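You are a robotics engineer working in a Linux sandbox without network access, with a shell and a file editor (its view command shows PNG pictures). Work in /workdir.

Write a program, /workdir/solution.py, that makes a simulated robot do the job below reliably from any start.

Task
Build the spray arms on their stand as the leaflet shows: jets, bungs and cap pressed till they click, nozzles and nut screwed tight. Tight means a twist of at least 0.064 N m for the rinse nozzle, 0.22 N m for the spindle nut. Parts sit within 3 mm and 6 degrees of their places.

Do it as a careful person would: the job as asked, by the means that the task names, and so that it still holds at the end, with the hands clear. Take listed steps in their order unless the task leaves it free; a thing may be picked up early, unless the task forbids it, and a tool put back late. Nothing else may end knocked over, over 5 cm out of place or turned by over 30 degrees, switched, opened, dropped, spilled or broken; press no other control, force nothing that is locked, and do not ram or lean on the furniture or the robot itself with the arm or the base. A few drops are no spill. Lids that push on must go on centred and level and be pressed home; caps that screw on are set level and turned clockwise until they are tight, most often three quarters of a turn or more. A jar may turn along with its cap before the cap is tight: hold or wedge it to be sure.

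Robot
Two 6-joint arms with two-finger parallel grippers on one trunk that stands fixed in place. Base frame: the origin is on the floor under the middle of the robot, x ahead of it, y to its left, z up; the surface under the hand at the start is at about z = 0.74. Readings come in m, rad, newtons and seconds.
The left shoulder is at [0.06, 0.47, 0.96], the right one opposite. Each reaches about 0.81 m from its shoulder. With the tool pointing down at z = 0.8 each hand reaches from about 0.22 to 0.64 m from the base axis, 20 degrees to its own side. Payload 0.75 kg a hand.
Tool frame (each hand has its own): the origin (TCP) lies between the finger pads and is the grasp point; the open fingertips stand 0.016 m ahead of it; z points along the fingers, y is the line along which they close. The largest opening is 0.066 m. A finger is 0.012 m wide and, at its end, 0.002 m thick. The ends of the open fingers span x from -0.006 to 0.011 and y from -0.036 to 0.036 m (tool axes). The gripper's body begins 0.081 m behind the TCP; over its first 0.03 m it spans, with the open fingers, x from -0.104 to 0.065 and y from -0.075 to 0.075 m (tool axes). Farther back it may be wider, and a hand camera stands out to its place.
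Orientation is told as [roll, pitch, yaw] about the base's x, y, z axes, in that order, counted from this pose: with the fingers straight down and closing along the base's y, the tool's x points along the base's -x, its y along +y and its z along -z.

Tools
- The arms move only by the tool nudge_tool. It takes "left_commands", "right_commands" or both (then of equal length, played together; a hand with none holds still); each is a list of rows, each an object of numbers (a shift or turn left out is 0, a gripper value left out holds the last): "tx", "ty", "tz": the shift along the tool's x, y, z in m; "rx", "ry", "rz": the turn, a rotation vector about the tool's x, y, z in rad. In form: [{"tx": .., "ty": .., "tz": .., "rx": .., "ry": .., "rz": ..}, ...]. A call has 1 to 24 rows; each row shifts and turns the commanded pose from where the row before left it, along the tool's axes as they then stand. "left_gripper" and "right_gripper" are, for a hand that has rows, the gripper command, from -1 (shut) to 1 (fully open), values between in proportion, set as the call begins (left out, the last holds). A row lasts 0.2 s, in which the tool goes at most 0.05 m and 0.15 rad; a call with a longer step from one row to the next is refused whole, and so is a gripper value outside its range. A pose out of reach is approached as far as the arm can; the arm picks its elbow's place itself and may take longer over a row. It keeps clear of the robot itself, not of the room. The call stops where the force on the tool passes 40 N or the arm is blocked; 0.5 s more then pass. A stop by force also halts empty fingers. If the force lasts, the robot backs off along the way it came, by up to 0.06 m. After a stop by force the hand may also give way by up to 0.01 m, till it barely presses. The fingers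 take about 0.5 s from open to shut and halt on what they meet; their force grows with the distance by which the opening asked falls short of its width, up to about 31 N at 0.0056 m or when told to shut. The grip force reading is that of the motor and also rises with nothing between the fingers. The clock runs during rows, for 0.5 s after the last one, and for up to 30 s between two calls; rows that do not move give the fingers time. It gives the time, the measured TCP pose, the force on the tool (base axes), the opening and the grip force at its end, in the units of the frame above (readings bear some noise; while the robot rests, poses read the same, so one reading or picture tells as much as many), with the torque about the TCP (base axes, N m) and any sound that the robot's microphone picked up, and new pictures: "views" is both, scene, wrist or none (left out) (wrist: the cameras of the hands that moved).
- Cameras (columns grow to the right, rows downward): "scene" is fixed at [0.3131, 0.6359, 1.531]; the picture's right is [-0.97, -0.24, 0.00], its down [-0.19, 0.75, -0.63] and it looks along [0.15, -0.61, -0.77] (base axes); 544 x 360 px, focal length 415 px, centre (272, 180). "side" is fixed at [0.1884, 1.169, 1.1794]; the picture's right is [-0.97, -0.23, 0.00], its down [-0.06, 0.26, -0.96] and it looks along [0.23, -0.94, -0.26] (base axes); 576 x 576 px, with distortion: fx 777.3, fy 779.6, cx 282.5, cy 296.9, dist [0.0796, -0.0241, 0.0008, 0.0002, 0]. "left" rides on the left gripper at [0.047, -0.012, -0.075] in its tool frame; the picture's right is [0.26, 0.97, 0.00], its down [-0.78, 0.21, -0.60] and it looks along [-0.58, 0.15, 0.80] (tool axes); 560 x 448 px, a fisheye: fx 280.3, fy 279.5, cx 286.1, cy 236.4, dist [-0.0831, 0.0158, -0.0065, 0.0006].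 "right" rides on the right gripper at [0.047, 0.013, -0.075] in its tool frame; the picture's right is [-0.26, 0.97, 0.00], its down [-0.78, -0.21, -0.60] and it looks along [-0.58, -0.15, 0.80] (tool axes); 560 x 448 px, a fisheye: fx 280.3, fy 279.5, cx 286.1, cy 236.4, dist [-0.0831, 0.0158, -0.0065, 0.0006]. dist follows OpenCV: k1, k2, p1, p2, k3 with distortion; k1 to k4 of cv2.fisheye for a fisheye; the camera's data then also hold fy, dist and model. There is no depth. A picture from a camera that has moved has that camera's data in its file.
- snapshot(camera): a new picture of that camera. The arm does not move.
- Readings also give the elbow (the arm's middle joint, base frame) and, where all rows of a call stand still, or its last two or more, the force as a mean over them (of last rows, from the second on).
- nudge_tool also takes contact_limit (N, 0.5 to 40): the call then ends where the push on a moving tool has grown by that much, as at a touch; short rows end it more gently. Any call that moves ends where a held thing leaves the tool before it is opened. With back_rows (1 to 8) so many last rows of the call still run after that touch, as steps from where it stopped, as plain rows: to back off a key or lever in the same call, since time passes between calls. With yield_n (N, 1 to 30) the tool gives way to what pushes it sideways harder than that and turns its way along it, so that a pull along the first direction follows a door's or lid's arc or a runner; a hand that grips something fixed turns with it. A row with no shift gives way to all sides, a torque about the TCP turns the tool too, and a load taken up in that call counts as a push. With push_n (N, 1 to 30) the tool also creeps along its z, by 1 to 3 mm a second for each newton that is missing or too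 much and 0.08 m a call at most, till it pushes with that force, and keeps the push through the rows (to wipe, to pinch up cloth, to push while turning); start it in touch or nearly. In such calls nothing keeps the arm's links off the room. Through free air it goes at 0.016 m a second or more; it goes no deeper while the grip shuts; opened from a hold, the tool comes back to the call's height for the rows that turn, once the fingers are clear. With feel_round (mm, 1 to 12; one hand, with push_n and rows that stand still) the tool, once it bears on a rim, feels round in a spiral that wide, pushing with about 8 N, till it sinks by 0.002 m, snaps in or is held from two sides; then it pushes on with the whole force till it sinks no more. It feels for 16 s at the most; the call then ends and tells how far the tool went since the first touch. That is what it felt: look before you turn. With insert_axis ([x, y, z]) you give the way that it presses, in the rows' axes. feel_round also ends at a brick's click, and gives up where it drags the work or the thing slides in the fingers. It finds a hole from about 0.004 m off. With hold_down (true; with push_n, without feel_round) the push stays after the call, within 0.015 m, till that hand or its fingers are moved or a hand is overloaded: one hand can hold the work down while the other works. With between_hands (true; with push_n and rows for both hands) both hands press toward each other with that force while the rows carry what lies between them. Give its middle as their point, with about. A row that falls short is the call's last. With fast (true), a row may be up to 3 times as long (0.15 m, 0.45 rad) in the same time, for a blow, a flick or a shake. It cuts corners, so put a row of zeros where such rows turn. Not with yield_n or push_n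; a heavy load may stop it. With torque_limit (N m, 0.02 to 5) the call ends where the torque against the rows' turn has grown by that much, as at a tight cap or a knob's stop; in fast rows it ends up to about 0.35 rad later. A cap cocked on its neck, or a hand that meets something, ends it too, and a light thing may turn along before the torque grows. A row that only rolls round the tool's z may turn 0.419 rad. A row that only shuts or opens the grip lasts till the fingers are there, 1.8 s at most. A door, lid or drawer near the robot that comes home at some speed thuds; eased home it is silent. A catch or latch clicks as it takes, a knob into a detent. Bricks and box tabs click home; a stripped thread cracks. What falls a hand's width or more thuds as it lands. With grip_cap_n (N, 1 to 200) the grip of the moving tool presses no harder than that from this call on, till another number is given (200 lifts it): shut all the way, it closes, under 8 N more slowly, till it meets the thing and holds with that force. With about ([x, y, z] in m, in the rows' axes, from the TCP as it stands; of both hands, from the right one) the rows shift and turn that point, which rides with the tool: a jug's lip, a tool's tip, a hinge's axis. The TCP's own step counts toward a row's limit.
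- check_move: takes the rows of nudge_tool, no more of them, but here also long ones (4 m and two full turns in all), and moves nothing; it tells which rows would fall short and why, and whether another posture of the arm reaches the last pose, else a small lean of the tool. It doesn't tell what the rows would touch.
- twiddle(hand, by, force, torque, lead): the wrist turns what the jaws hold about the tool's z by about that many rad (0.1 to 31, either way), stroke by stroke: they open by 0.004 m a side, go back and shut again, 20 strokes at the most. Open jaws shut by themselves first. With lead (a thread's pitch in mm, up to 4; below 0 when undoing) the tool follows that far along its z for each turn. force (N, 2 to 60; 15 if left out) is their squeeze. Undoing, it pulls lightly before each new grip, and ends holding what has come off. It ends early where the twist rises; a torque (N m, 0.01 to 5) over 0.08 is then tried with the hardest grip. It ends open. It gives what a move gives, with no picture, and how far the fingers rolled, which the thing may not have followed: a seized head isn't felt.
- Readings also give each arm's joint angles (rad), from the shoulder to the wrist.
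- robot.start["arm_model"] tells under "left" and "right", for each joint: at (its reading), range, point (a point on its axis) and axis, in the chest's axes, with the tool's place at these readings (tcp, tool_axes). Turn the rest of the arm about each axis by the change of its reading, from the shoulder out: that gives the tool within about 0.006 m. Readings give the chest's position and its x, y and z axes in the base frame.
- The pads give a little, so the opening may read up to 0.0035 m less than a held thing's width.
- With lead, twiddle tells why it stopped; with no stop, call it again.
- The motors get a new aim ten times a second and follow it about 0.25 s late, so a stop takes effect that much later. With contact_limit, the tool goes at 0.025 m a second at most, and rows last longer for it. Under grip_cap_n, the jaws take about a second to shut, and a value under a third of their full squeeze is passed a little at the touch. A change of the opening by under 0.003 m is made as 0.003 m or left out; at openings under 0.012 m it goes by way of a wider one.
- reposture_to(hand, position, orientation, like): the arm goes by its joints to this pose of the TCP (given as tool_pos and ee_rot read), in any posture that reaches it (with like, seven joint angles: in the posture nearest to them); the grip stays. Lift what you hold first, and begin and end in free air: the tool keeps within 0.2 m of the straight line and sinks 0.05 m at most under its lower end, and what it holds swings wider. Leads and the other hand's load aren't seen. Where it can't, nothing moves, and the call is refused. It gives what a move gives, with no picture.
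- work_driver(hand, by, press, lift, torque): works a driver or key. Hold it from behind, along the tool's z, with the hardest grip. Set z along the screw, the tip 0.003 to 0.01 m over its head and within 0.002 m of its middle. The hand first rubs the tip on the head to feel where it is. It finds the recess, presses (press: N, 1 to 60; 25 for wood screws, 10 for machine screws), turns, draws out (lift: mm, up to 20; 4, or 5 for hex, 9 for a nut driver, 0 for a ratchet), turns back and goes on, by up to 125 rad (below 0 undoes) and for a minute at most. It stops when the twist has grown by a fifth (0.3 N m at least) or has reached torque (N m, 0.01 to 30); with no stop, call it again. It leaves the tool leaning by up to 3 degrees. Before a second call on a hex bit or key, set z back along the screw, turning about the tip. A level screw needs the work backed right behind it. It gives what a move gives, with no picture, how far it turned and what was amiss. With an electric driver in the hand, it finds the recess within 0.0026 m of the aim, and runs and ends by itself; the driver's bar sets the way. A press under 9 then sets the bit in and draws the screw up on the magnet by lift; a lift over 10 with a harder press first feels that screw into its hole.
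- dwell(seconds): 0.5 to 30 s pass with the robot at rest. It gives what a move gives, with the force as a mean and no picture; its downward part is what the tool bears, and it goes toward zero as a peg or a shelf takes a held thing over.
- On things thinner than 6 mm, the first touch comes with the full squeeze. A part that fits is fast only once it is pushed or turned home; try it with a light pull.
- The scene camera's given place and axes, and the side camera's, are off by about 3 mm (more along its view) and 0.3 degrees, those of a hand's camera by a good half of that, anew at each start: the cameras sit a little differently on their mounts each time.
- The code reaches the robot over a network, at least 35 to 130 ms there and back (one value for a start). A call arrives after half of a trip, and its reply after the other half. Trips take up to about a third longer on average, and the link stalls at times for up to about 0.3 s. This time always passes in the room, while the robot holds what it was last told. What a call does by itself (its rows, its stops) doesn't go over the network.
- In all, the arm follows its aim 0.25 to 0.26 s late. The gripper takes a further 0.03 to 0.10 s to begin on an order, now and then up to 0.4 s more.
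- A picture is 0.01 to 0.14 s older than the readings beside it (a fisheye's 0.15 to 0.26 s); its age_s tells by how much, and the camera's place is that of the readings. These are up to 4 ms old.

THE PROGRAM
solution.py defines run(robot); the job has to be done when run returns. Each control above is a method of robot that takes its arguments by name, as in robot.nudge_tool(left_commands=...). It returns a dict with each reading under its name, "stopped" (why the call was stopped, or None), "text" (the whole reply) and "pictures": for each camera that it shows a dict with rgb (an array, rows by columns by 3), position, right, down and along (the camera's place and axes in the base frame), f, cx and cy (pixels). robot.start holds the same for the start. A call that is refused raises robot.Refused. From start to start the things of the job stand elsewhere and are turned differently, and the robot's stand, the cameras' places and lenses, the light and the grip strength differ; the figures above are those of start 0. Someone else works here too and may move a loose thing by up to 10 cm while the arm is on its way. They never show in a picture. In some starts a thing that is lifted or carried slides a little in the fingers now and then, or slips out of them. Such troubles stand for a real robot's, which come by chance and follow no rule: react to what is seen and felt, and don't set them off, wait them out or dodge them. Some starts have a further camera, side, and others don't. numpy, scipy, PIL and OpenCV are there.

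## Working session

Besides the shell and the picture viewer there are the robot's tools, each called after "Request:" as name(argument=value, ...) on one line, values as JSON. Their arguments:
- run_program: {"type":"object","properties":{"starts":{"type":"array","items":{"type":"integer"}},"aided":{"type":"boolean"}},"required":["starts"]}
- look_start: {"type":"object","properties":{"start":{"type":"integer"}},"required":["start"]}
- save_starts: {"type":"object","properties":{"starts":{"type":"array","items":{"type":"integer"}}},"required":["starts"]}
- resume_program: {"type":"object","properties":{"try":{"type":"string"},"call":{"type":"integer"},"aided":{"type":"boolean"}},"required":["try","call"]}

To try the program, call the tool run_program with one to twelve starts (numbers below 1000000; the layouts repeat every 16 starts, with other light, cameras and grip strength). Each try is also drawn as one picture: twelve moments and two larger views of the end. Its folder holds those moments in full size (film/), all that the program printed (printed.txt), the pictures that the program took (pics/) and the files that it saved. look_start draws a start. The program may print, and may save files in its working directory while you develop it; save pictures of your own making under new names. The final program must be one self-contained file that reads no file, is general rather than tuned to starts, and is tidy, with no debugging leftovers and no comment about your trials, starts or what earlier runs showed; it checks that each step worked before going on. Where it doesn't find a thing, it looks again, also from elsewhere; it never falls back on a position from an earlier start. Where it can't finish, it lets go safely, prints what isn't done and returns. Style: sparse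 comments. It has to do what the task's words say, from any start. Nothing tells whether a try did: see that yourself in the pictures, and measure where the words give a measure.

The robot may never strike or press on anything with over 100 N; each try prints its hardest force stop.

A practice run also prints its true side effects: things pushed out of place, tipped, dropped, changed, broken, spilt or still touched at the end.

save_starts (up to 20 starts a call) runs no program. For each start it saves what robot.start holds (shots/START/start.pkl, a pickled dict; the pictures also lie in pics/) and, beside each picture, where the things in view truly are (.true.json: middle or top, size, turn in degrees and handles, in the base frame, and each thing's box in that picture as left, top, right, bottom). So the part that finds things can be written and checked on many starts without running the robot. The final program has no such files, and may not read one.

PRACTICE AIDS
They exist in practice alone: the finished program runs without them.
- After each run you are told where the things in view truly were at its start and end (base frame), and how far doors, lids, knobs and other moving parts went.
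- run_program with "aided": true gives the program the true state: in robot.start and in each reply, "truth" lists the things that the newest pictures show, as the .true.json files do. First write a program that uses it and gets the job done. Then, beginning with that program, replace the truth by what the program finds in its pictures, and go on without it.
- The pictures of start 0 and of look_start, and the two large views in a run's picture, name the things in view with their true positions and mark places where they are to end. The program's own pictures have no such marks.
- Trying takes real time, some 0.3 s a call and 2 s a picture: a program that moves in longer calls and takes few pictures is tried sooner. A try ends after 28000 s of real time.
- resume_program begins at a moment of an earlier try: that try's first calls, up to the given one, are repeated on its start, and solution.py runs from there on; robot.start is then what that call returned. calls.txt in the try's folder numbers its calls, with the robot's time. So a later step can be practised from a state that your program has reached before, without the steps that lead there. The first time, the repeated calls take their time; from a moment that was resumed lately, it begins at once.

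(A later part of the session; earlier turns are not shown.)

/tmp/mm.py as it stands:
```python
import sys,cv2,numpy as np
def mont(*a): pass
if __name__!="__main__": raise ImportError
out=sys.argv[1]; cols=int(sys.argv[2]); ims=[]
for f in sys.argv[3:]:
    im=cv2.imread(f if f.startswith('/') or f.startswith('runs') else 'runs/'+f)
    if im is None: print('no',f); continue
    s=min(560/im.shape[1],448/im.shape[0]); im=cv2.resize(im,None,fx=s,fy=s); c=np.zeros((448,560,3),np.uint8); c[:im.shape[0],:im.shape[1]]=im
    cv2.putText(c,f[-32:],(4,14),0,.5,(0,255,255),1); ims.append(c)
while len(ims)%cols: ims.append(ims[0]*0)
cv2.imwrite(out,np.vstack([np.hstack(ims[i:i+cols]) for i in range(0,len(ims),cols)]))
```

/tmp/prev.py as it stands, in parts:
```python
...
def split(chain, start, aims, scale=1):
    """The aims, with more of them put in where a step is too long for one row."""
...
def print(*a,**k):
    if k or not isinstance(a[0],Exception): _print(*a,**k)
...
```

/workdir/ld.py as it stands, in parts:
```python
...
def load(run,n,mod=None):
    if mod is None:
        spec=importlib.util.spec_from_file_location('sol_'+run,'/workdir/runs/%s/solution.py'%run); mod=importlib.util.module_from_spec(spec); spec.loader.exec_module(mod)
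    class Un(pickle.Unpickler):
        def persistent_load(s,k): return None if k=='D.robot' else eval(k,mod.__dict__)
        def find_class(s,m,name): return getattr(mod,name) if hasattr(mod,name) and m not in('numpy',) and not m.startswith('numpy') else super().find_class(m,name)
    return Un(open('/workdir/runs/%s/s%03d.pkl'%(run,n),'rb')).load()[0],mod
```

```bash
cd /workdir && sed -n '114,212p' runs/029_start4/log.txt | cut -c1-200; ls runs/029_start4/pics | sed -n '1,200p' | tr '\n' ' ' | cut -c1-1500
```

```text
pick L bung(523,137,754 t0 h-0 tr1) 5  @110 281s
  fit#25 pick 0.91 80 [-1.1 -1.3 -1.  -7.6 -8.2  0. ] 
  settle [-1.3  0.2 -1.3] [-0.1 -0.4 -0.5]
  grip 12.0 w20.7 g29 F[-4.  2.  1.]
  fit#26 check_held 0.70 39 [-0.9  0.3 -0.7  8.6 12.1 -4.1] 
  fit#27 check_held 0.77 43 [ -0.7   0.2  -0.9  29.1  10.9 -14. ] 
  -> True [522,138,801 y-60 t25] cost 0.5
place L goal bung x136 z10  @115 293s
  fit#28 check_held 0.75 42 [ 0.1 -0.1 -0.1  6.2  3.9 -2.9] 
  fit#29 fit_stand 0.87 213 [ 0.2 -0.2  1.4  1.5  0.1  0.4 -0.1  0.2 -0.1] [ 0.3  0.3 -0.7 -4.4]
  insert L goal bung x136 z10 [517,-24,780 y10 t0] False  @116 297s
    settle [-2.1  0.8 -1.8] [-3.3 -0.6 -1.1] [ 0.9 -0.3 -1.3]
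    lead [ 0.8 -1.2 -7.1] w20.7 g28 F[-5.  6.  2.]
    sunk [-0.4 -0.8  6.3]
    worked [-0.19, 0.94, 1.85]
    -> True [-0.   0.5  1.9] [515,-22,809 y-50 t25] w20.7 g28 F[-3.  5.  5.]
  fit#30 check_held 0.77 43 [-0.1 -0.1 -0.   3.3 -8.9 -1.6] 
  fit#31 fit_stand 0.92 226 [ 0.1  0.   0.9  1.1  0.7 -0.1 -0.1 -0.   0.4] [-0.3  0.2 -0.8  5.3]
  insert L goal bung x136 z10 [515,-23,780 y11 t0] False  @122 308s
    settle [1.7 1.2 0.8] [ 0.8 -0.1  1.1] [-0.6  1.6 -2. ]
    lead [-0.1  0.9 -7.6] w20.7 g28 F[-3.  4.  1.]
    sunk [ 0.3 -0.6  6.4]
    worked [-0.04, 0.9, 2.01]
    -> True [ 0.7 -0.3  2. ] [514,-21,810 y-49 t25] w20.7 g28 F[-4.  4.  6.]
  fit#32 check_held 0.82 45 [ -0.1   0.    0.1  -2.7 -26.    1.2] 
  fit#33 fit_stand 0.87 213 [ 0.1  0.   1.1  1.3  1.1  0.2 -0.1  0.  -0.1] [-0.2  0.6 -0.8  5.5]
  insert L goal bung x136 z10 [515,-23,780 y11 t0] False  @128 319s
    settle [-1.2  0.5 -0.2] [ 0.6  0.8 -0.9] [-0.7 -0.6  1.5]
    lead [-0.4 -0.7 -3.1] w20.4 g28 F[-1.  1.  2.]
    sunk [ 0.3 -0.1  7.3]
    worked [0.39, 0.23, 4.57]
    settle [ 1.7 -0.5  0.6] [ 0.2 -3.9  3.5] [ 0.1  0.8 -0.6]
    lead [ 0.4 -0.4 -6. ] w20.4 g28 F[-0.  1.  6.]
    sunk [-1.4 -0.7  6.6]
    worked [2.44, -0.07, 4.29]
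    settle [2.1 0.8 1.6] [ 1.2 -1.1  0.5] [-2.9  0.3  0.3]
    lead [ 0.2  0.  -5. ] w20.4 g28 F[-2.  2.  2.]
    sunk [2.7 1.  6.7]
    worked [1.06, 3.27, 3.22]
    -> True [3.3 0.8 3.2] [517,-20,811 y-50 t24] w20.4 g28 F[-2.  3.  5.]
  lead [ 0.1 -0.8 -0.6] w20.4 g28 F[ 2. -3. 20.]
  lead [-0.3 -0.  -0.2] w20.4 g28 F[-2.  1. 24.]
  lead [-1.4  1.7 -5.7] w20.7 g28 F[ 5. -5. 29.]
  lead [-0.1 -0.  -0.4] w20.4 g28 F[ 7. -9. 36.]
  heard None stopped stopped in row 3 (left hand): the force on the tool passed its limit at 40 N (the readings are from after the stop); the commanded pose is now the measured one @148
  !! Trouble the left arm fell short: stopped in row 3 (left hand): the force on the tool passed its limit at 40 N (the readings are from after the stop); the commanded pose is now the measured one
recover   @148 352s
  grip 29.9 w30.6 g0 F[ 4. -5.  4.]
--- s007 call 151 t 355 cpu 38
press_again goal bung x136 z10  @151 355s
  fit#34 fit_stand 0.65 142 [-0.7  0.2  0.3  0.2  0.8 -0.4  0.7 -0.3  0.6] [ 0.1  0.  -0.4 -3.1]
  grip 0.0 w0.0 g26 F[1. 0. 2.]
  settle [-1.1 -1.5 -2.2] [-1.3  1.1 -1.6] [ 0.5 -1.6 -2.4] [-3.3 -0.3 -1.9]
  lead [ 1.2  0.6 -1. ] w0.0 g26 F[0. 2. 8.]
  lead [ 0.2 -1.4 -3.6] w0.0 g25 F[-2. -3. 20.]
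  lead [ 0.2 -0.3 -0. ] w0.0 g26 F[-0. -1. 22.]
  lead [ 0.2 -0.3 -0.1] w0.0 g26 F[-0. -1. 28.]
  lead [ 0.1 -0.1 -0.1] w0.0 g26 F[ 0.  1. 35.]
  heard None stopped stopped in row 3 (right hand): the force on the tool passed its limit at 40 N (the readings are from after the stop); the commanded pose is now the measured one @164
  !! Trouble the right arm fell short: stopped in row 3 (right hand): the force on the tool passed its limit at 40 N (the readings are from after the stop); the commanded pose is now the measured one
recover   @164 379s
  grip 14.5 w15.0 g0 F[-1. -1. -0.]
--- s008 call 167 t 382 cpu 38
press_again goal bung x136 z10  @167 382s
  fit#35 fit_stand 0.72 274 [-0.3 -0.4 -0.4  2.1  2.5  0.8  0.4  0.4  0.3] [-0.4 -0.1 -1.   5.7]
  grip 0.0 w0.0 g26 F[-2. -1.  1.]
  settle [-2.4 -1.2 -2.3] [-0.6  2.1 -1.4] [-0.8 -2.4 -3. ] [-0.1 -1.9 -2.8]
  lead [ 2.8  2.  -2.8] w0.0 g26 F[-5. -4.  6.]
  lead [ 0.6 -0.4 -1.5] w0.0 g26 F[-6. -5. 19.]
  lead [ 0.1 -0.3 -0.2] w0.0 g26 F[-0. -1. 26.]
  lead [ 0.1 -0.1  0. ] w0.0 g26 F[-4. -4. 29.]
  heard None stopped stopped in row 3 (right hand): the force on the tool passed its limit at 43 N (the readings are from after the stop); the commanded pose is now the measured one @178
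  !! Trouble the right arm fell short: stopped in row 3 (right hand): the force on the tool passed its limit at 43 N (the readings are from after the stop); the commanded pose is now the measured one
recover   @178 399s
  grip 14.5 w15.0 g0 F[-4. -3.  0.]
--- s009 call 181 t 403 cpu 39
press_again goal bung x136 z10  @181 403s
  fit#36 fit_stand 0.75 310 [ 0.2 -0.2  0.9  4.8 -1.2  0.9 -0.2  0.2 -0.9] [ 0.2 -0.1 -0.4 -6.3]
  grip 0.0 w0.0 g26 F[-1.  0. -2.]
  settle [-0.9 -0.5 -3.4] [-2.  -0.7 -2.9] [-1.2 -1.9 -3.5] [-0.2  0.3 -2. ]
  lead [ 4.3 -1.3 -2.2] w0.0 g26 F[-6. -6.  8.]
  lead [  6.1 -16.5 -23.6] w0.0 g26 F[ 5.  2. 11.]
  lead [ 0.1 -0.2 -0.1] w0.0 g26 F[ 1. -3. 15.]
  lead [-0.1  0.  -0.1] w0.0 g26 F[ 8.  0. 21.]
  lead [-0.4 -0.7 -0.3] w0.0 g26 F[ 8.  2. 25.]
  lead [-0.  -0.  -0.2] w0.0 g25 F[ 5.  0. 32.]
  lead [-1.1  4.9  5.6] w0.0 g26 F[-4. -7.  3.]
  examine R goal bung x136 z10  @196 430s
    fit#37 fit_stand 0.89 303 [ 0.5 -0.3  0.4  5.8  4.   0.1 -0.4  0.4  2.4] [ 0.4  0.  -0.5  4.6]
    fit#38 behold 0.13 11 [ 0.  -0.  -0.3  0.2  0.7  0. ] 
    fit#39 behold 0.64 55 [  -2.5    3.9    4.4 -360.3   61.7   -0. ] 
    fit#40 fit_stand 0.87 347 [-0.5  0.7  0.9 -0.6  2.2 -0.4  0.3 -0.8 -0.4] [-0.5  0.1 -0.8  7.4]
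    fit#41 behold 0.30 19 [ -0.2  -0.1  -4.6   2.5 -12.8  -0. ] 
    fit#42 behold 0.41 32 [   0.1    3.3   -1.9 -319.8  -31.2   -0. ] 
    fit#43 fit_stand 0.90 412 [ 0.1 -0.  -0.5  2.6  0.5  0.3 -0.1  0.  -0.6] [ 0.5 -0.  -0.6  9.4]
    fit#44 behold 0.20 17 [ 0.1  0.1 -0.3 -2.1  3.2  0. ] 
    fit#45 behold 0.52 45 [  -1.7    3.7    3.2 -339.9  -49.9   -0. ] 
    => filled False done False proud 0.0 [([509.0, -17.0, 800.0], 180, -48.0)]
--- s010 call 200 t 448 cpu 42
000_left.json 000_left.png 000_right.json 000_right.png 000_scene.json 000_scene.png 000_side.json 000_side.png 002_left.json 002_left.png 005_right.json 005_right.png 006_left.json 006_left.png 008_left.json 008_left.png 009_left.json 009_left.png 011_left.json 011_left.png 012_left.json 012_left.png 014_left.json 014_left.png 015_left.json 015_left.png 017_left.json 017_left.png 018_left.json 018_left.png 021_right.json 021_right.png 022_right.json 022_right.png 026_right.json 026_right.png 027_right.json 027_right.png 028_right.json 028_right.png 030_right.json 030_right.png 031_right.json 031_right.png 033_right.json 033_right.png 034_right.json 034_right.png 039_right.json 039_right.png 061_right.json 061_right.png 063_right.json 063_right.png 069_right.json 069_right.png 070_right.json 070_right.png 079_right.json 079_right.png 082_left.json 082_left.png 089_left.json 089_left.png 092_left.json 092_left.png 101_left.json 101_left.png 102_left.json 102_left.png 108_left.json 108_left.png 111_left.json 111_left.png 118_left.json 118_left.png 125_left.json 125_left.png 138_left.json 138_left.png 139_left.json 139_left.png 143_left.json 143_left.png 145_left.json 145_left.png 151_left.json 151_left.png 158_left.json 158_left.png 185_right.json 185_right.png 201_right.json 201_right.png 218_right.json 218_right.png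 233_right.json 233_right.png 234_right.json 234_right.png 236_right.json 236_right.png 240_right.json 240_right.png 242_right.json 242_right.png 243_right.json 24
```

```bash
cd /workdir && python3 - <<'E'
import json,os
for n in range(16):
    d=json.load(open(f'/workdir/shots/{n}/pics/'+[f for f in os.listdir(f'/workdir/shots/{n}/pics') if 'scene.true' in f][0]))
    if n==4: print(d['things'][0])
    print(n,' '.join('%s(%.0f,%.0f,%.0f t%s)'%(t['name'][:9],*[1e3*v for v in t['centre']],t.get('tilt')) for t in d['things'] if 'bung' in t['name'] or (t.get('tilt',0)>5 and abs(t.get('tilt',0)-90)>5)))
E
cat mm.py; python3 mm.py /tmp/a.png 3 029_start4/pics/138_left.png 029_start4/pics/139_left.png 029_start4/pics/143_left.png 029_start4/pics/145_left.png 029_start9/pics/$(ls runs/029_start9/pics | grep png | awk -F_ '$1>380' | head -0)
```

```text
0 end bung(508,240,754 t0) end bung(524,112,750 t0)
1 end bung(620,265,756 t0) end bung(620,220,756 t0)
2 end bung(520,265,756 t0) end bung(625,130,750 t0) rinse noz(334,-140,750 t180)
3 wash jet(374,326,753 t102) end bung(511,211,756 t0) end bung(588,91,750 t0)
{'name': 'spindle stand', 'centre': [0.48, -0.089, 0.801], 'size': [0.22, 0.22, 0.122], 'yaw': 34.0, 'tilt': 0, 'foot_top_z': [0.74, 0.862], 'box': [199, 192, 346, 315]}
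4 end bung(416,282,754 t0) end bung(522,133,756 t0)
5 end bung(516,252,756 t0) end bung(520,207,756 t0)
6 end bung(511,413,751 t90) end bung(582,163,750 t0)
7 end bung(520,215,756 t0) end bung(630,93,750 t0)
8 wash jet(532,450,750 t180) end bung(570,315,756 t0) end bung(570,270,756 t0)
9 end bung(520,265,756 t0) end bung(527,193,754 t0) rinse noz(401,-421,750 t180)
10 end bung(514,392,750 t0) end bung(653,135,750 t0)
11 end bung(509,230,754 t0) end bung(529,108,751 t90)
12 end bung(581,246,755 t90) end bung(572,116,750 t0)
13 wash jet(358,349,750 t180) end bung(520,215,756 t0) end bung(519,98,750 t0) rinse noz(360,-473,750 t180)
14 end bung(509,236,754 t0) end bung(518,148,754 t0) rinse noz(474,-175,750 t180)
15 end bung(612,304,751 t90) end bung(628,98,755 t10)
import sys,cv2,numpy as np
out=sys.argv[1]; cols=int(sys.argv[2]); ims=[]; W,H=(560,448) if any('png' in f for f in sys.argv[3:]) else (400,400)
for f in sys.argv[3:]:
    im=cv2.imread(f if f.startswith('/') or f.startswith('runs') else 'runs/'+f)
    if im is None: print('no',f); continue
    s=min(W/im.shape[1],H/im.shape[0]); im=cv2.resize(im,None,fx=s,fy=s)[:H,:W]; c=np.zeros((H,W,3),np.uint8); c[:im.shape[0],:im.shape[1]]=im
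    cv2.putText(c,f[-32:],(4,14),0,.5,(0,255,255),1); ims.append(c)
while len(ims)%cols: ims.append(ims[0]*0)
cv2.imwrite(out,np.vstack([np.hstack(ims[i:i+cols]) for i in range(0,len(ims),cols)]))
no 029_start9/pics/
```

View /tmp/a.png

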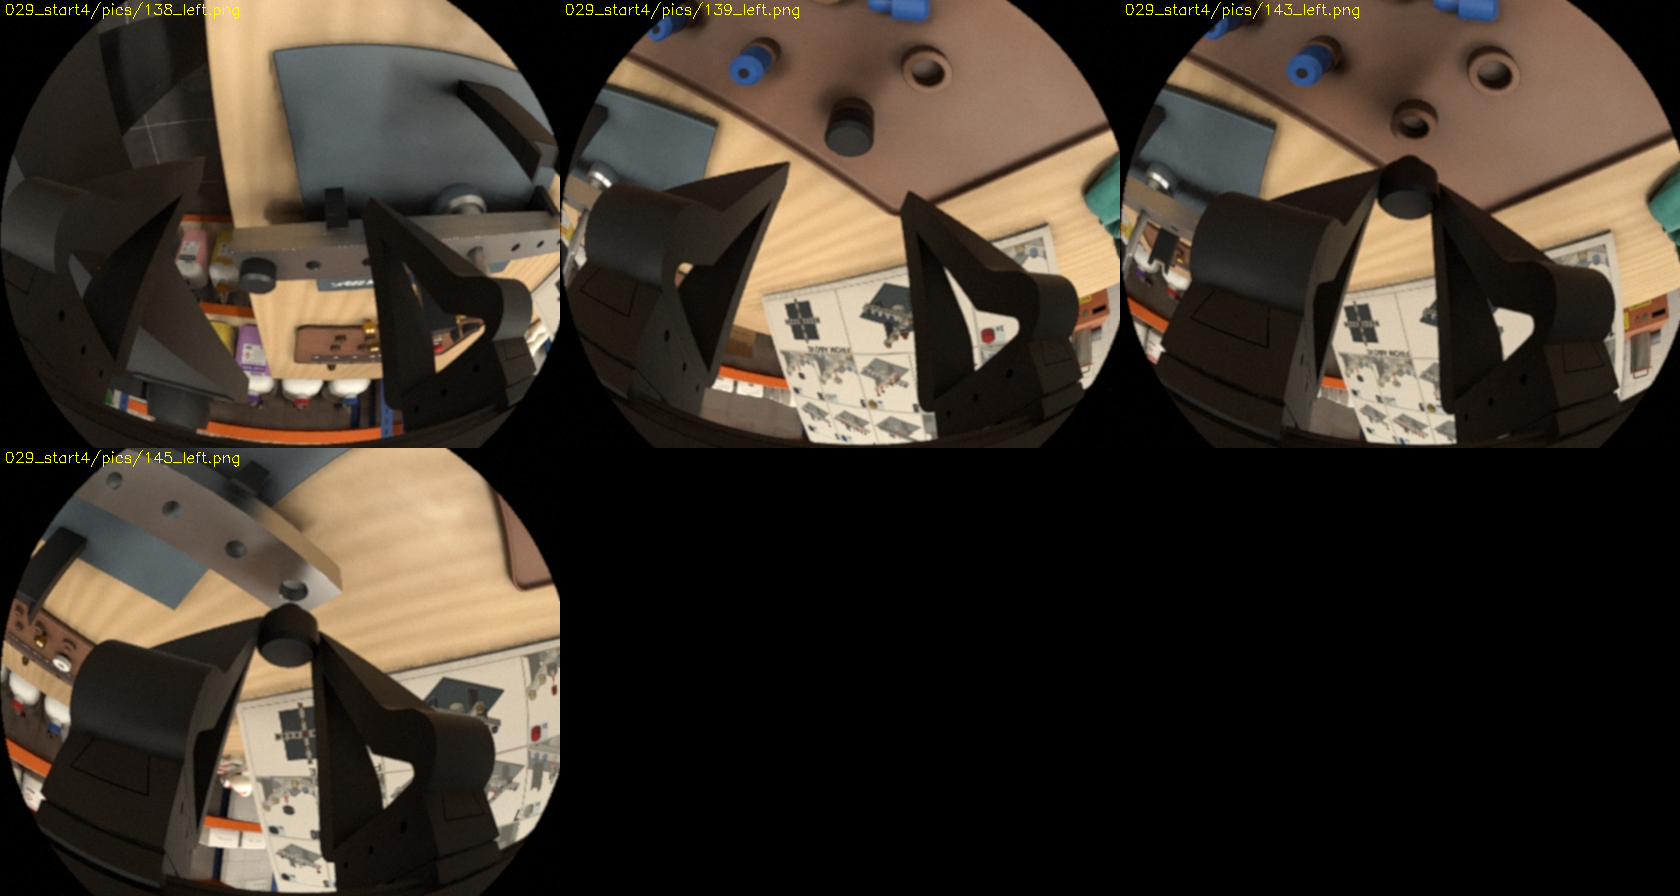

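```bash
cd /workdir && cat runs/029_start*/trials.txt | python3 -c "
import sys,ast
for l in sys.stdin:
    r=ast.literal_eval(l)
    if r['kind']=='bung':
        print(r['x'],'T%d'%r['tilt'],'c%.1f'%r['cross'],'L' if r['last'] else ' ',int(r['ok']),r['sound'][:4],' '.join('(%.1f %.1f %.1f)'%tuple(p) for p in r['rec'][:9]), r.get('pivot','')[3:] if 'pivot' in r else '')
" | cut -c1-200
```

```text
Traceback (most recent call last):
  File "<string>", line 4, in <module>
    r=ast.literal_eval(l)
ValueError: malformed node or string on line 1: <ast.Call object at 0x7fcd68aa9250>
```

```bash
cd /workdir && cat runs/029_start*/trials.txt | python3 -c "
import sys,numpy as np
for l in sys.stdin:
    r=eval(l)
    if r['kind']=='bung':
        print(r['x'],'T%d'%r['tilt'],'c%.1f'%r['cross'],'L' if r['last'] else ' ',int(r['ok']),r['sound'][:4],' '.join('(%.1f %.1f %.1f)'%tuple(p) for p in r['rec'][:9]), r.get('pivot','')[3:] if 'pivot' in r else '')
" | cut -c1-200
```

```text
-136 T0 c1.0   0  (0.1 0.3 11.6) (0.2 0.4 6.4) (0.2 0.2 4.9) [0.4, -2.5, -0.0]
-136 T0 c1.0   0  (1.6 1.0 11.6) (2.2 1.0 6.9) (2.2 1.4 5.5) [-0.0, 0.2, 0.0]
-136 T0 c1.0 L 1  (-0.5 -0.4 12.7) (-0.5 -0.1 6.0) (-1.2 -0.3 3.3) 
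136 T20 c0.1   0  (0.3 3.2 11.8) (-0.1 3.1 7.5) (0.2 2.0 5.5) [0.3, 9.0, -0.2]
136 T20 c0.1   0  (-0.9 0.7 12.2) (-0.4 -0.2 8.1) (-0.3 -0.2 5.6) [2.8, -18.7, -1.0]
136 T20 c0.1 L 0  (1.0 -1.1 11.7) (1.7 -0.1 7.8) (2.5 0.8 5.4) (-0.6 0.4 10.4) (0.2 -0.4 8.0) (0.3 -0.3 5.5) (-2.6 1.4 10.1) (-1.3 2.1 7.7) (-0.6 1.4 5.3) 
136 T24 c0.5 L 1  (0.7 -0.4 12.9) (0.5 -0.4 6.6) (0.8 -1.0 2.6) 
136 T10 c1.0   0  (1.5 -1.3 12.5) (3.5 -1.8 7.5) (5.8 -0.8 6.6) [-0.3, -0.3, 0.1]
136 T10 c1.0   0  (1.4 -0.1 11.2) (2.7 0.4 6.9) (4.6 0.8 6.1) [-0.3, -3.6, 0.1]
136 T10 c1.0 L 0  (-0.6 0.4 12.1) (0.0 0.5 6.3) (0.3 0.8 4.2) (-0.0 -1.9 12.4) (0.4 -2.0 6.7) (1.7 -1.5 5.5) (-0.5 -0.8 12.3) (-1.1 -0.6 6.4) (-1.7 -0.5 5.1) 
136 T9 c0.4 L 0  (0.8 1.7 12.1) (0.6 0.1 7.1) (1.6 -0.4 5.2) (-1.8 -1.0 12.3) (-1.2 -1.4 6.9) (-0.5 -0.5 5.7) (-1.5 1.1 12.5) (-1.6 1.1 6.7) (-0.7 1.8 4.8) 
136 T12 c1.0 L 1  (1.6 0.9 11.9) (0.8 0.4 6.7) (0.5 0.8 4.4) 
-136 T25 c0.1   0  (-1.9 -2.3 10.9) (-0.2 -2.2 7.3) (1.5 1.5 4.5) [0.1, 1.8, -0.0]
-136 T25 c0.1   0  (0.6 1.1 11.5) (0.6 1.5 7.2) (0.7 -0.5 4.4) [0.7, -11.9, -0.3]
-136 T25 c0.1 L 1  (0.2 0.6 14.7) (0.8 0.2 6.9) (2.5 0.6 3.3) 
136 T31 c0.0   0  (1.7 0.5 12.1) (1.0 0.6 7.2) (0.6 0.7 5.4) [-1.7, 11.8, 1.1]
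136 T31 c0.0   0  (-0.5 1.2 12.9) (-0.3 -0.6 7.4) (-0.2 -0.5 4.8) [0.4, 1.4, -0.2]
136 T31 c0.0 L 0  (-0.4 -0.2 12.4) (0.4 0.0 7.6) (1.1 0.4 4.8) (-1.5 0.6 11.7) (-0.5 0.1 7.5) (-0.1 -0.1 4.5) (0.1 -2.0 10.7) (0.6 0.0 7.8) (0.1 -0.3 5.3) 
136 T32 c0.4 L 0  (-1.6 -2.2 12.8) (-0.6 -2.0 8.4) (0.5 -2.8 5.9) (0.6 1.6 12.3) (0.1 1.2 7.7) (0.1 0.0 4.8) (0.7 -1.1 11.5) (1.2 -0.7 8.4) (1.1 -0.6 5.4) 
136 T33 c0.0 L 0  (0.4 -0.8 12.2) (1.1 -0.4 8.0) (1.0 -0.3 5.6) 
136 T36 c0.5 L 0  (-0.8 0.1 12.5) (-0.1 0.1 7.5) (0.4 0.1 4.7) 
-136 T50 c1.0   0  (-0.5 0.4 12.4) (-0.8 0.8 6.4) (-0.7 0.9 4.7) [-0.1, -0.1, 0.1]
-136 T50 c1.0   0  (-0.8 -1.0 11.2) (-0.1 0.5 7.0) (-0.0 0.4 5.3) [0.3, -1.6, -0.3]
-136 T50 c1.0 L 0  (-0.4 -0.2 12.1) (0.4 0.3 6.8) (1.2 0.8 5.7) (-0.8 -1.3 12.2) (0.6 0.0 7.0) (1.1 0.6 5.1) (-1.3 -1.1 12.0) (0.2 0.3 7.0) (1.1 1.4 4.1) 
-136 T50 c0.7 L 0  (0.3 0.2 12.7) (0.7 0.3 6.2) (0.6 1.2 3.9) (-0.6 -0.9 11.8) (0.1 -0.1 6.8) (0.4 0.3 4.6) (-2.2 -0.1 12.0) (-0.7 0.7 7.0) (-0.0 0.6 5.3) 
-136 T52 c0.8 L 1  (0.6 0.6 12.0) (0.9 0.9 6.7) (1.0 1.7 3.3) 
136 T45 c0.5 L 0  (0.1 0.8 12.7) (0.4 -0.0 8.5) (0.1 -0.3 5.6) (-1.5 -0.5 11.6) (-0.6 -1.0 7.3) (-0.1 0.1 5.6) (-1.1 0.9 12.9) (0.2 1.2 8.0) (0.9 0.8 6.5) 
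136 T46 c0.5 L 0  (-0.5 -0.3 11.6) (0.6 0.2 8.1) (1.0 0.1 5.7) (-1.6 -0.6 11.6) (-0.4 -0.0 8.0) (0.1 -0.2 5.5) (0.1 -2.1 12.6) (0.8 0.5 7.6) (1.9 1.5 6.0) 
136 T46 c0.3 L 1 snap (0.6 0.2 12.2) (0.3 0.6 7.6) (0.6 0.2 5.5) 
-136 T15 c1.0   0  (0.1 0.6 12.3) (-0.1 0.3 6.7) (-0.1 0.3 5.0) [0.6, 0.8, -0.1]
-136 T15 c1.0   0  (0.8 1.2 11.8) (0.5 0.7 6.3) (0.9 0.9 4.4) [0.7, -4.3, -0.2]
-136 T15 c1.0 L 0  (0.1 -0.2 11.7) (0.6 0.3 6.9) (-0.2 0.6 4.1) (-1.1 -1.3 11.5) (-0.7 -0.0 7.1) (-0.7 0.3 5.1) (0.8 -2.1 11.9) (1.1 -2.2 8.0) (2.2 -1.4 7.0) 
-136 T14 c0.4 L 0  (-1.0 -0.8 11.7) (0.1 -0.6 7.3) (0.8 0.5 4.9) (-1.0 0.8 11.7) (-0.2 0.7 7.1) (-0.4 0.4 4.9) (-2.3 -0.8 11.4) (-0.9 -0.5 6.9) (-0.3 0.3 4.7) 
-136 T12 c1.0 L 1 snap (0.6 -0.1 12.4) (0.4 0.7 6.5) (0.3 1.2 4.4) 
136 T55 c0.4   0  (-0.7 -0.2 10.6) (-0.8 0.0 7.3) (-0.6 -0.0 5.2) [1.3, -1.0, -1.9]
136 T55 c0.4   0  (-2.3 -0.5 11.5) (-2.3 -0.7 7.2) (-1.1 -0.7 6.5) [0.4, 0.2, -0.6]
136 T55 c0.4 L 0  (-0.2 -0.2 12.6) (0.6 -0.5 6.8) (1.8 -0.4 5.3) (-0.6 1.2 11.5) (0.6 -1.3 7.7) (1.1 -1.0 5.3) (-0.9 1.5 12.6) (0.7 -1.1 7.2) (1.6 -0.8 5.2) 
136 T55 c0.4 L 0  (-0.1 -0.1 11.8) (0.4 0.1 6.6) (1.2 0.6 5.1) (-1.8 -0.4 11.4) (-0.5 -0.4 7.4) (-0.3 -0.5 5.1) (-1.0 2.0 13.1) (0.4 -0.3 6.6) (0.7 -0.2 4.2) 
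136 T57 c0.4 L 1  (0.4 -0.3 12.2) (0.9 0.3 7.5) (1.1 0.1 4.9) 
-136 T0 c1.0   1  (-1.1 0.4 11.8) (0.1 0.1 5.8) (1.6 0.8 3.6) [1.9, -1.5, -0.0]
-136 T0 c1.0   0  (0.3 -0.5 11.4) (0.7 0.2 6.2) (0.5 0.4 3.8) [0.0, 4.0, 0.0]
-136 T0 c1.0 L 1  (0.2 0.2 11.4) (0.4 0.8 6.2) (0.4 0.8 4.3) (-1.3 -1.0 12.3) (-0.5 -0.5 6.0) (-0.6 0.1 3.3) 
136 T19 c0.0   0  (2.4 1.5 12.1) (2.9 1.5 7.3) (4.7 1.1 6.9) [1.0, -5.0, -0.4]
136 T19 c0.0   0  (2.9 2.7 11.2) (3.0 2.6 7.6) (4.8 2.5 7.0) [0.9, 18.1, -0.3]
136 T20 c0.0 L 0  (-0.4 -1.2 12.3) (0.5 -0.5 7.8) (1.0 0.5 5.2) (0.1 1.2 11.8) (0.4 1.4 7.7) (0.7 0.7 5.3) (-1.6 -0.3 12.7) (-0.8 -0.0 7.1) (-0.2 -0.3 4.1) 
136 T19 c0.5 L 0  (0.4 0.5 12.3) (0.8 0.7 8.6) (0.9 0.6 6.5) (-0.7 -0.8 12.9) (-0.3 -0.3 7.6) (0.0 -0.3 5.7) (1.2 -2.3 12.2) (1.8 -2.1 8.2) (1.7 -3.0 5.3) 
136 T19 c0.6 L 1 snap (0.1 0.1 12.9) (1.6 0.7 8.0) (1.7 1.4 4.9) 
-136 T0 c1.0   0  (-2.1 -0.1 12.3) (-1.2 -0.4 6.7) (0.4 -0.3 4.7) [-2.9, 14.7, 0.0]
-136 T1 c1.0   0  (-1.8 -0.9 12.0) (-0.6 -0.1 7.2) (0.4 -0.4 5.4) [0.4, -7.1, -0.0]
-136 T1 c1.0 L 1  (-0.7 0.1 11.9) (0.7 -0.1 7.1) (0.4 -0.7 3.5) 
136 T30 c0.2   0  (-0.4 0.1 11.8) (1.2 -1.2 8.0) (0.7 -1.2 4.7) [0.4, 7.3, -0.2]
136 T31 c0.2   0  (-2.3 0.6 12.8) (-0.0 0.7 7.2) (1.2 -0.3 4.3) [-2.3, 5.5, 1.4]
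136 T30 c0.2 L 0  (0.3 0.8 12.9) (1.9 1.2 7.6) (3.2 1.1 6.3) (-0.3 -0.6 12.3) (-0.5 -0.5 7.5) (-0.6 0.2 5.3) (-0.3 1.1 11.8) (0.1 0.1 7.2) (0.2 0.1 5.6) 
136 T30 c0.3 L 0  (0.9 -0.7 14.2) (1.0 -0.4 8.0) (1.5 -0.2 5.8) (-1.2 1.5 11.0) (-0.0 1.3 8.3) (0.2 1.9 6.3) (0.1 -1.6 11.8) (0.4 -0.7 7.8) (0.8 0.1 4.1) 
136 T31 c0.2 L 1  (-0.0 -0.6 12.2) (0.6 -1.1 7.8) (0.6 -0.5 4.5) 
136 T0 c1.0   0  (-1.8 -0.4 12.7) (0.2 -0.1 6.0) (0.5 0.3 4.2) [10.2, 2.4, 0.0]
136 T0 c1.0   0  (-0.5 1.4 12.5) (-1.2 1.9 6.5) (1.1 0.9 4.0) [5.9, -21.1, 0.1]
136 T-2 c1.0 L 0  (-0.3 0.4 12.1) (-0.1 0.2 6.0) (1.0 0.5 3.8) (-0.6 -1.3 12.9) (0.5 -0.7 6.3) (0.7 0.1 3.8) (-2.1 0.1 12.4) (-1.8 0.5 7.1) (-1.9 1.7 4.6) 
136 T-3 c0.5 L 1  (-1.1 0.4 12.7) (0.1 0.8 6.0) (0.2 1.2 3.5) 
-136 T25 c0.6   0  (1.0 0.6 12.2) (1.2 0.4 7.7) (0.8 0.2 4.9) [-1.2, 3.2, 0.6]
-136 T25 c0.7   0  (-2.3 -0.9 11.8) (-2.3 -1.6 7.3) (-0.4 -1.6 7.1) [0.9, 4.2, -0.4]
-136 T26 c0.7 L 0  (-0.1 -0.3 11.0) (0.2 -0.4 7.1) (-0.3 -0.3 4.0) (-0.5 1.9 11.8) (0.3 2.0 6.8) (1.5 1.9 6.9) (-1.9 -0.1 11.5) (-0.8 0.2 6.8) (-0.8 -0.1 3.9) 
-136 T26 c0.1 L 0  (-0.4 0.3 11.2) (0.7 0.4 7.5) (0.6 0.4 6.0) (-1.1 0.2 12.8) (0.1 -0.0 7.0) (0.5 0.3 5.5) (-1.5 -0.6 11.7) (-1.0 -1.3 7.4) (-0.1 -0.8 5.5) 
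-136 T26 c0.8 L 1  (1.6 0.6 12.1) (1.4 0.4 7.7) (1.3 0.7 5.8) 
-136 T-1 c1.0   0  (-1.1 2.6 10.5) (-1.2 2.2 6.0) (-0.8 1.4 4.0) [-0.8, -0.4, -0.0]
-136 T0 c1.0   1  (-0.2 -0.2 13.8) (-0.6 -0.0 6.4) (-0.7 0.2 1.3) [-2.6, -6.6, -0.0]
-136 T-1 c1.0 L 1  (0.3 -0.1 12.6) (-0.4 0.2 5.7) (-0.4 0.1 3.0) 
136 T25 c0.0   1  (-0.6 0.2 13.3) (0.7 -0.0 6.3) (-0.2 0.9 1.9) [3.3, -8.9, -1.6]
136 T25 c0.0   1  (0.8 -0.2 14.0) (0.0 0.3 6.4) (-0.0 0.9 2.0) [-2.7, -26.0, 1.2]
136 T24 c0.0 L 1  (0.1 0.9 10.4) (0.2 0.2 7.3) (0.4 0.2 4.6) (-0.7 -1.6 12.6) (-0.2 -1.6 6.7) (2.4 -0.1 4.3) (0.6 2.6 11.7) (0.5 2.8 6.7) (1.1 3.3 3.2) 
136 T7 c0.7 L 0  (-58.3 -0.3 4.0) (-58.4 -0.3 4.0) (-62.8 -0.1 -6.1) 
136 T50 c0.7 L 0  (-0.7 -2.2 12.8) (-0.2 -2.8 7.0) (1.9 -3.4 5.0) (-0.9 -1.7 14.2) (-0.3 -2.0 7.2) (-0.0 -2.4 5.5) (0.3 1.0 10.9) (0.9 0.0 7.0) (2.1 -0.3 4.4) 
136 T49 c0.3 L 0  (0.4 0.5 11.3) (0.5 -0.1 7.9) (0.5 -0.4 5.8) (-2.7 1.0 11.9) (-1.4 1.4 7.5) (0.3 1.6 7.1) (-0.7 -1.2 12.5) (1.1 -0.6 7.1) (1.9 0.2 4.5) 
136 T50 c0.8 L 1  (0.2 -0.5 12.3) (1.0 -0.0 6.9) (1.4 0.9 4.8) 
-136 T0 c1.0   0  (2.5 -0.4 12.4) (3.4 -0.4 6.6) (4.2 -0.8 5.4) [-0.4, -0.1, -0.0]
-136 T0 c1.0   1  (1.7 0.5 12.3) (1.6 0.1 6.4) (1.5 -0.6 3.3) [-1.2, 3.3, 0.0]
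-136 T0 c1.0 L 1  (-0.2 -0.1 12.7) (0.7 -0.5 6.2) (0.4 -1.3 3.5) 
136 T-25 c0.2   0  (3.4 -0.5 13.1) (5.5 -0.2 7.2) (7.0 -0.1 6.7) [0.1, -2.1, 0.1]
136 T-25 c0.2   0  (2.8 0.3 12.6) (3.5 0.2 7.2) (4.8 0.4 6.6) [-0.4, -0.3, -0.2]
136 T-25 c0.2 L 0  (0.4 0.5 12.2) (0.7 0.2 7.0) (0.9 0.3 4.4) (-0.8 -0.3 11.8) (-0.4 -0.3 6.8) (0.2 -0.0 3.7) (-0.9 2.2 13.4) (-0.3 2.5 6.9) (1.4 3.0 4.8) 
136 T-26 c0.3 L 1  (-0.3 0.7 12.1) (1.2 0.5 6.9) (1.8 0.1 4.1) (-0.6 0.0 12.4) (-0.1 0.5 7.5) (-0.2 0.9 3.9) (-0.3 -1.4 11.3) (0.8 -1.3 7.3) (1.6 -1.2 5.4) 
-136 T11 c1.0   0  (0.9 0.5 12.6) (1.8 0.7 6.5) (2.1 1.6 3.9) [-2.7, 4.4, 0.5]
-136 T11 c1.0   0  (1.1 -0.3 13.3) (1.4 0.8 6.5) (1.6 1.1 4.2) [-1.6, 1.1, 0.3]
-136 T10 c1.0 L 1  (-0.3 0.5 11.1) (0.3 0.3 6.1) (0.0 0.4 3.5) 
136 T50 c0.5   0  (1.7 1.4 12.2) (3.4 1.2 7.3) (4.7 1.1 7.1) [-1.4, 1.0, 1.7]
136 T50 c0.5   0  (0.1 1.0 12.1) (1.7 1.8 7.0) (1.6 2.0 5.4) [0.0, 2.9, 0.0]
136 T50 c0.5 L 0  (-0.1 1.6 12.2) (0.5 0.6 6.6) (1.2 0.4 3.9) (-1.9 0.0 9.8) (-0.5 -0.5 7.9) (0.4 -0.2 5.4) (2.0 -1.1 12.8) (2.2 -0.5 7.3) (1.8 1.3 4.1) 
136 T50 c0.8 L 1  (-0.1 -0.8 11.4) (0.5 1.0 7.2) (-0.1 0.6 4.7) (-1.0 -0.8 12.0) (-1.2 -0.9 6.8) (-0.9 -1.3 3.1) 
-136 T-1 c1.0   1  (-0.5 -1.0 12.9) (-0.0 -0.6 5.8) (-0.7 -0.3 3.4) [-1.3, 3.4, -0.0]
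-136 T0 c1.0   0  (0.6 1.1 11.4) (-0.5 0.4 6.6) (0.1 0.6 4.5) [-2.7, -20.8, -0.0]
-136 T-2 c1.0 L 1  (-0.5 -0.0 11.4) (0.8 0.5 6.0) (0.6 0.7 3.5) 
136 T34 c0.2   0  (0.4 -0.3 13.3) (0.6 -0.8 7.4) (0.5 -0.2 5.4) [2.9, 6.4, -2.0]
136 T35 c0.2   0  (2.3 -0.3 12.3) (2.1 -0.9 7.3) (2.7 -1.2 5.6) [2.4, 11.2, -1.8]
136 T35 c0.1 L 0  (0.3 -0.4 11.9) (0.2 -0.3 7.8) (0.2 -0.3 5.5) (-1.2 1.1 12.8) (-2.0 1.0 7.5) (-0.8 1.1 6.9) (0.6 1.5 12.5) (1.9 1.7 7.4) (2.9 1.4 5.9) 
136 T35 c0.4 L 1  (0.4 0.8 11.7) (0.4 0.6 7.7) (0.4 0.3 5.2) (-1.4 -0.3 13.0) (-0.2 -0.9 6.4) (0.2 -0.9 3.4) 
136 T5 c0.7   0  (3.9 1.9 16.5) (4.5 1.7 7.2) (5.5 2.5 4.7) [2.6, -5.8, -0.2]
136 T5 c0.7   1  (-0.6 -1.0 12.1) (0.2 0.4 6.9) (0.4 1.2 3.5) [0.7, 4.2, -0.1]
136 T5 c0.7 L 0  (0.3 0.7 12.1) (0.2 0.9 7.2) (0.6 1.2 4.0) (-0.6 -0.8 12.7) (0.7 -0.1 7.3) (0.8 0.3 5.5) (-0.9 -0.8 10.8) (-0.3 0.1 7.9) (0.1 0.4 5.6) 
136 T5 c0.1 L 1  (0.8 0.1 12.8) (1.0 0.4 6.5) (1.1 0.8 3.3) 
-136 T5 c0.9   0  (2.5 0.9 12.2) (2.5 1.0 7.7) (4.2 1.3 7.6) [-2.2, 4.8, 0.2]
-136 T5 c0.9   0  (-0.2 -0.1 10.6) (1.3 0.1 6.6) (1.4 0.2 3.6) [-1.9, -4.2, 0.2]
-136 T5 c0.9 L 0  (-0.1 0.6 11.9) (1.0 0.8 6.8) (1.1 -0.3 4.4) (-0.7 -1.2 11.8) (0.7 -0.7 6.9) (0.3 -0.4 4.4) (-1.4 -0.0 12.0) (-0.8 -0.3 7.8) (-0.8 -0.4 5.2) 
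-136 T5 c0.1 L 0  (0.0 -0.6 13.4) (0.6 -0.1 6.6) (0.7 -0.5 3.9) (-1.6 1.8 12.4) (-1.0 2.3 7.2) (0.7 2.7 5.9) (-0.7 0.7 11.8) (-0.9 0.5 6.8) (-0.7 0.4 6.2) 
-136 T5 c0.8 L 1 snap (1.7 0.9 13.1) (0.7 1.0 7.7) (-0.2 -0.0 4.7) 
```

```bash
cd /workdir && grep -n "" runs/029_start9/calls.txt | sed -n '349,362p' | cut -c1-200; ls runs/029_start9/pics | grep png | awk -F_ '$1>340 && $1<520' | tr '\n' ' '; cat ld.py; python3 - <<'E'
import json,os
d=json.load(open('/workdir/shots/9/pics/'+[f for f in os.listdir('/workdir/shots/9/pics') if 'scene.true' in f][0]))
for t in d['things']: print(t['name'],t['centre'],t['size'],t['yaw'],t['tilt'])
E
```

```text
349:349 775.3 s nudge_tool
350:350 783.1 s nudge_tool
351:351 787.3 s nudge_tool
352:352 789.7 s nudge_tool
353:353 791.5 s nudge_tool
354:354 792.3 s reposture_to
355:355 793.3 s nudge_tool
356:356 794.5 s nudge_tool
357:357 801.5 s nudge_tool
358:358 803.9 s nudge_tool
359:359 805.7 s nudge_tool
360:360 806.6 s reposture_to
361:361 807.6 s nudge_tool
362:362 808.9 s nudge_tool
343_left.png 345_left.png 352_left.png 358_left.png 359_left.png 363_left.png 364_left.png 367_left.png 371_left.png 373_left.png 380_left.png 387_left.png 397_left.png 399_left.png 406_left.png 413_left.png 419_left.png 427_left.png 437_left.png 443_left.png 447_left.png 451_left.png 456_left.png 459_left.png 462_left.png 465_left.png 470_left.png 475_left.png 479_left.png 483_left.png 486_left.png 489_left.png 492_left.png 498_left.png 502_left.png 506_left.png 510_left.png 514_left.png 517_left.png import pickle,sys,importlib.util
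def load(run,n,mod=None):
    if mod is None:
        spec=importlib.util.spec_from_file_location('sol_'+run,'/workdir/runs/%s/solution.py'%run); mod=importlib.util.module_from_spec(spec); spec.loader.exec_module(mod)
    class Un(pickle.Unpickler):
        def persistent_load(s,k): return None if k=='D.robot' else eval(k,mod.__dict__)
        def find_class(s,m,name): return getattr(mod,name) if hasattr(mod,name) and m not in('numpy',) and not m.startswith('numpy') else super().find_class(m,name)
    return Un(open('/workdir/runs/%s/s%03d.pkl'%(run,n),'rb')).load()[0],mod
spindle stand [0.493, -0.007, 0.801] [0.22, 0.22, 0.122] 9.0 0
wide wash arm [0.44, 0.332, 0.753] [0.3, 0.032, 0.018] 0.0 0
narrow rinse arm [0.434, -0.34, 0.751] [0.264, 0.02, 0.014] -1.0 0
bearing ring [0.435, -0.221, 0.755] [0.032, 0.032, 0.008] 89.0 0
bearing ring [0.435, -0.275, 0.755] [0.032, 0.032, 0.008] 89.0 0
spacer sleeve [0.504, -0.165, 0.75] [0.022, 0.022, 0.02] -171.0 0
wash jet [0.467, 0.394, 0.747] [0.015, 0.015, 0.021] 14.0 90
wash jet [0.365, 0.22, 0.756] [0.015, 0.015, 0.021] 90.0 0
wash jet [0.415, 0.265, 0.756] [0.015, 0.015, 0.021] 90.0 0
wash jet [0.415, 0.22, 0.756] [0.015, 0.015, 0.021] 90.0 0
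wash jet [0.463, 0.292, 0.751] [0.015, 0.015, 0.021] 8.0 90
wash jet [0.465, 0.22, 0.756] [0.015, 0.015, 0.021] 90.0 0
end bung [0.52, 0.265, 0.756] [0.022, 0.022, 0.021] 90.0 0
end bung [0.527, 0.193, 0.754] [0.022, 0.022, 0.021] -164.0 0
rinse nozzle [0.401, -0.421, 0.75] [0.019, 0.019, 0.021] 157.0 180
rinse nozzle [0.395, -0.161, 0.75] [0.019, 0.019, 0.021] -148.0 0
```

```bash
cd /workdir && python3 - <<'E'
import json,glob
for f in sorted(glob.glob('runs/029_start9/pics/*_left.json')):
    n=int(f.split('/')[-1][:3].split('_')[0]) if f.split('/')[-1][3]=='_' else 9999
    if 355<n<470:
        d=json.load(open(f)); print(n,{k:d[k] for k in d if k in('position','time_s','time')})
E
```

```text
358 {'position': [0.4352, 0.3129, 0.8724]}
359 {'position': [0.3351, 0.3576, 0.8681]}
363 {'position': [0.3314, 0.3776, 0.9141]}
364 {'position': [0.3121, 0.2998, 0.9105]}
367 {'position': [0.3497, 0.3127, 0.8914]}
371 {'position': [0.3471, 0.3162, 0.8844]}
373 {'position': [0.4303, 0.1408, 0.8327]}
380 {'position': [0.4281, 0.1377, 0.8368]}
387 {'position': [0.4272, 0.136, 0.8363]}
397 {'position': [0.434, 0.1632, 0.8985]}
399 {'position': [0.509, 0.3091, 0.8305]}
406 {'position': [0.4838, 0.3726, 0.8731]}
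413 {'position': [0.4418, 0.4545, 0.8408]}
419 {'position': [0.469, 0.3766, 0.8879]}
427 {'position': [0.512, 0.3063, 0.8322]}
437 {'position': [0.3195, 0.2051, 0.8248]}
443 {'position': [0.3412, 0.2456, 0.8303]}
447 {'position': [0.3519, 0.4045, 0.8295]}
451 {'position': [0.3724, 0.2296, 0.8309]}
456 {'position': [0.3836, 0.3892, 0.8288]}
459 {'position': [0.437, 0.3777, 0.831]}
462 {'position': [0.4689, 0.3615, 0.8314]}
465 {'position': [0.3192, 0.2074, 0.8253]}
```

```bash
cd /workdir && python3 mm.py /tmp/a.png 3 029_start9/pics/{343,399,406,413,419,427}_left.png
```

```text
(no output)
```

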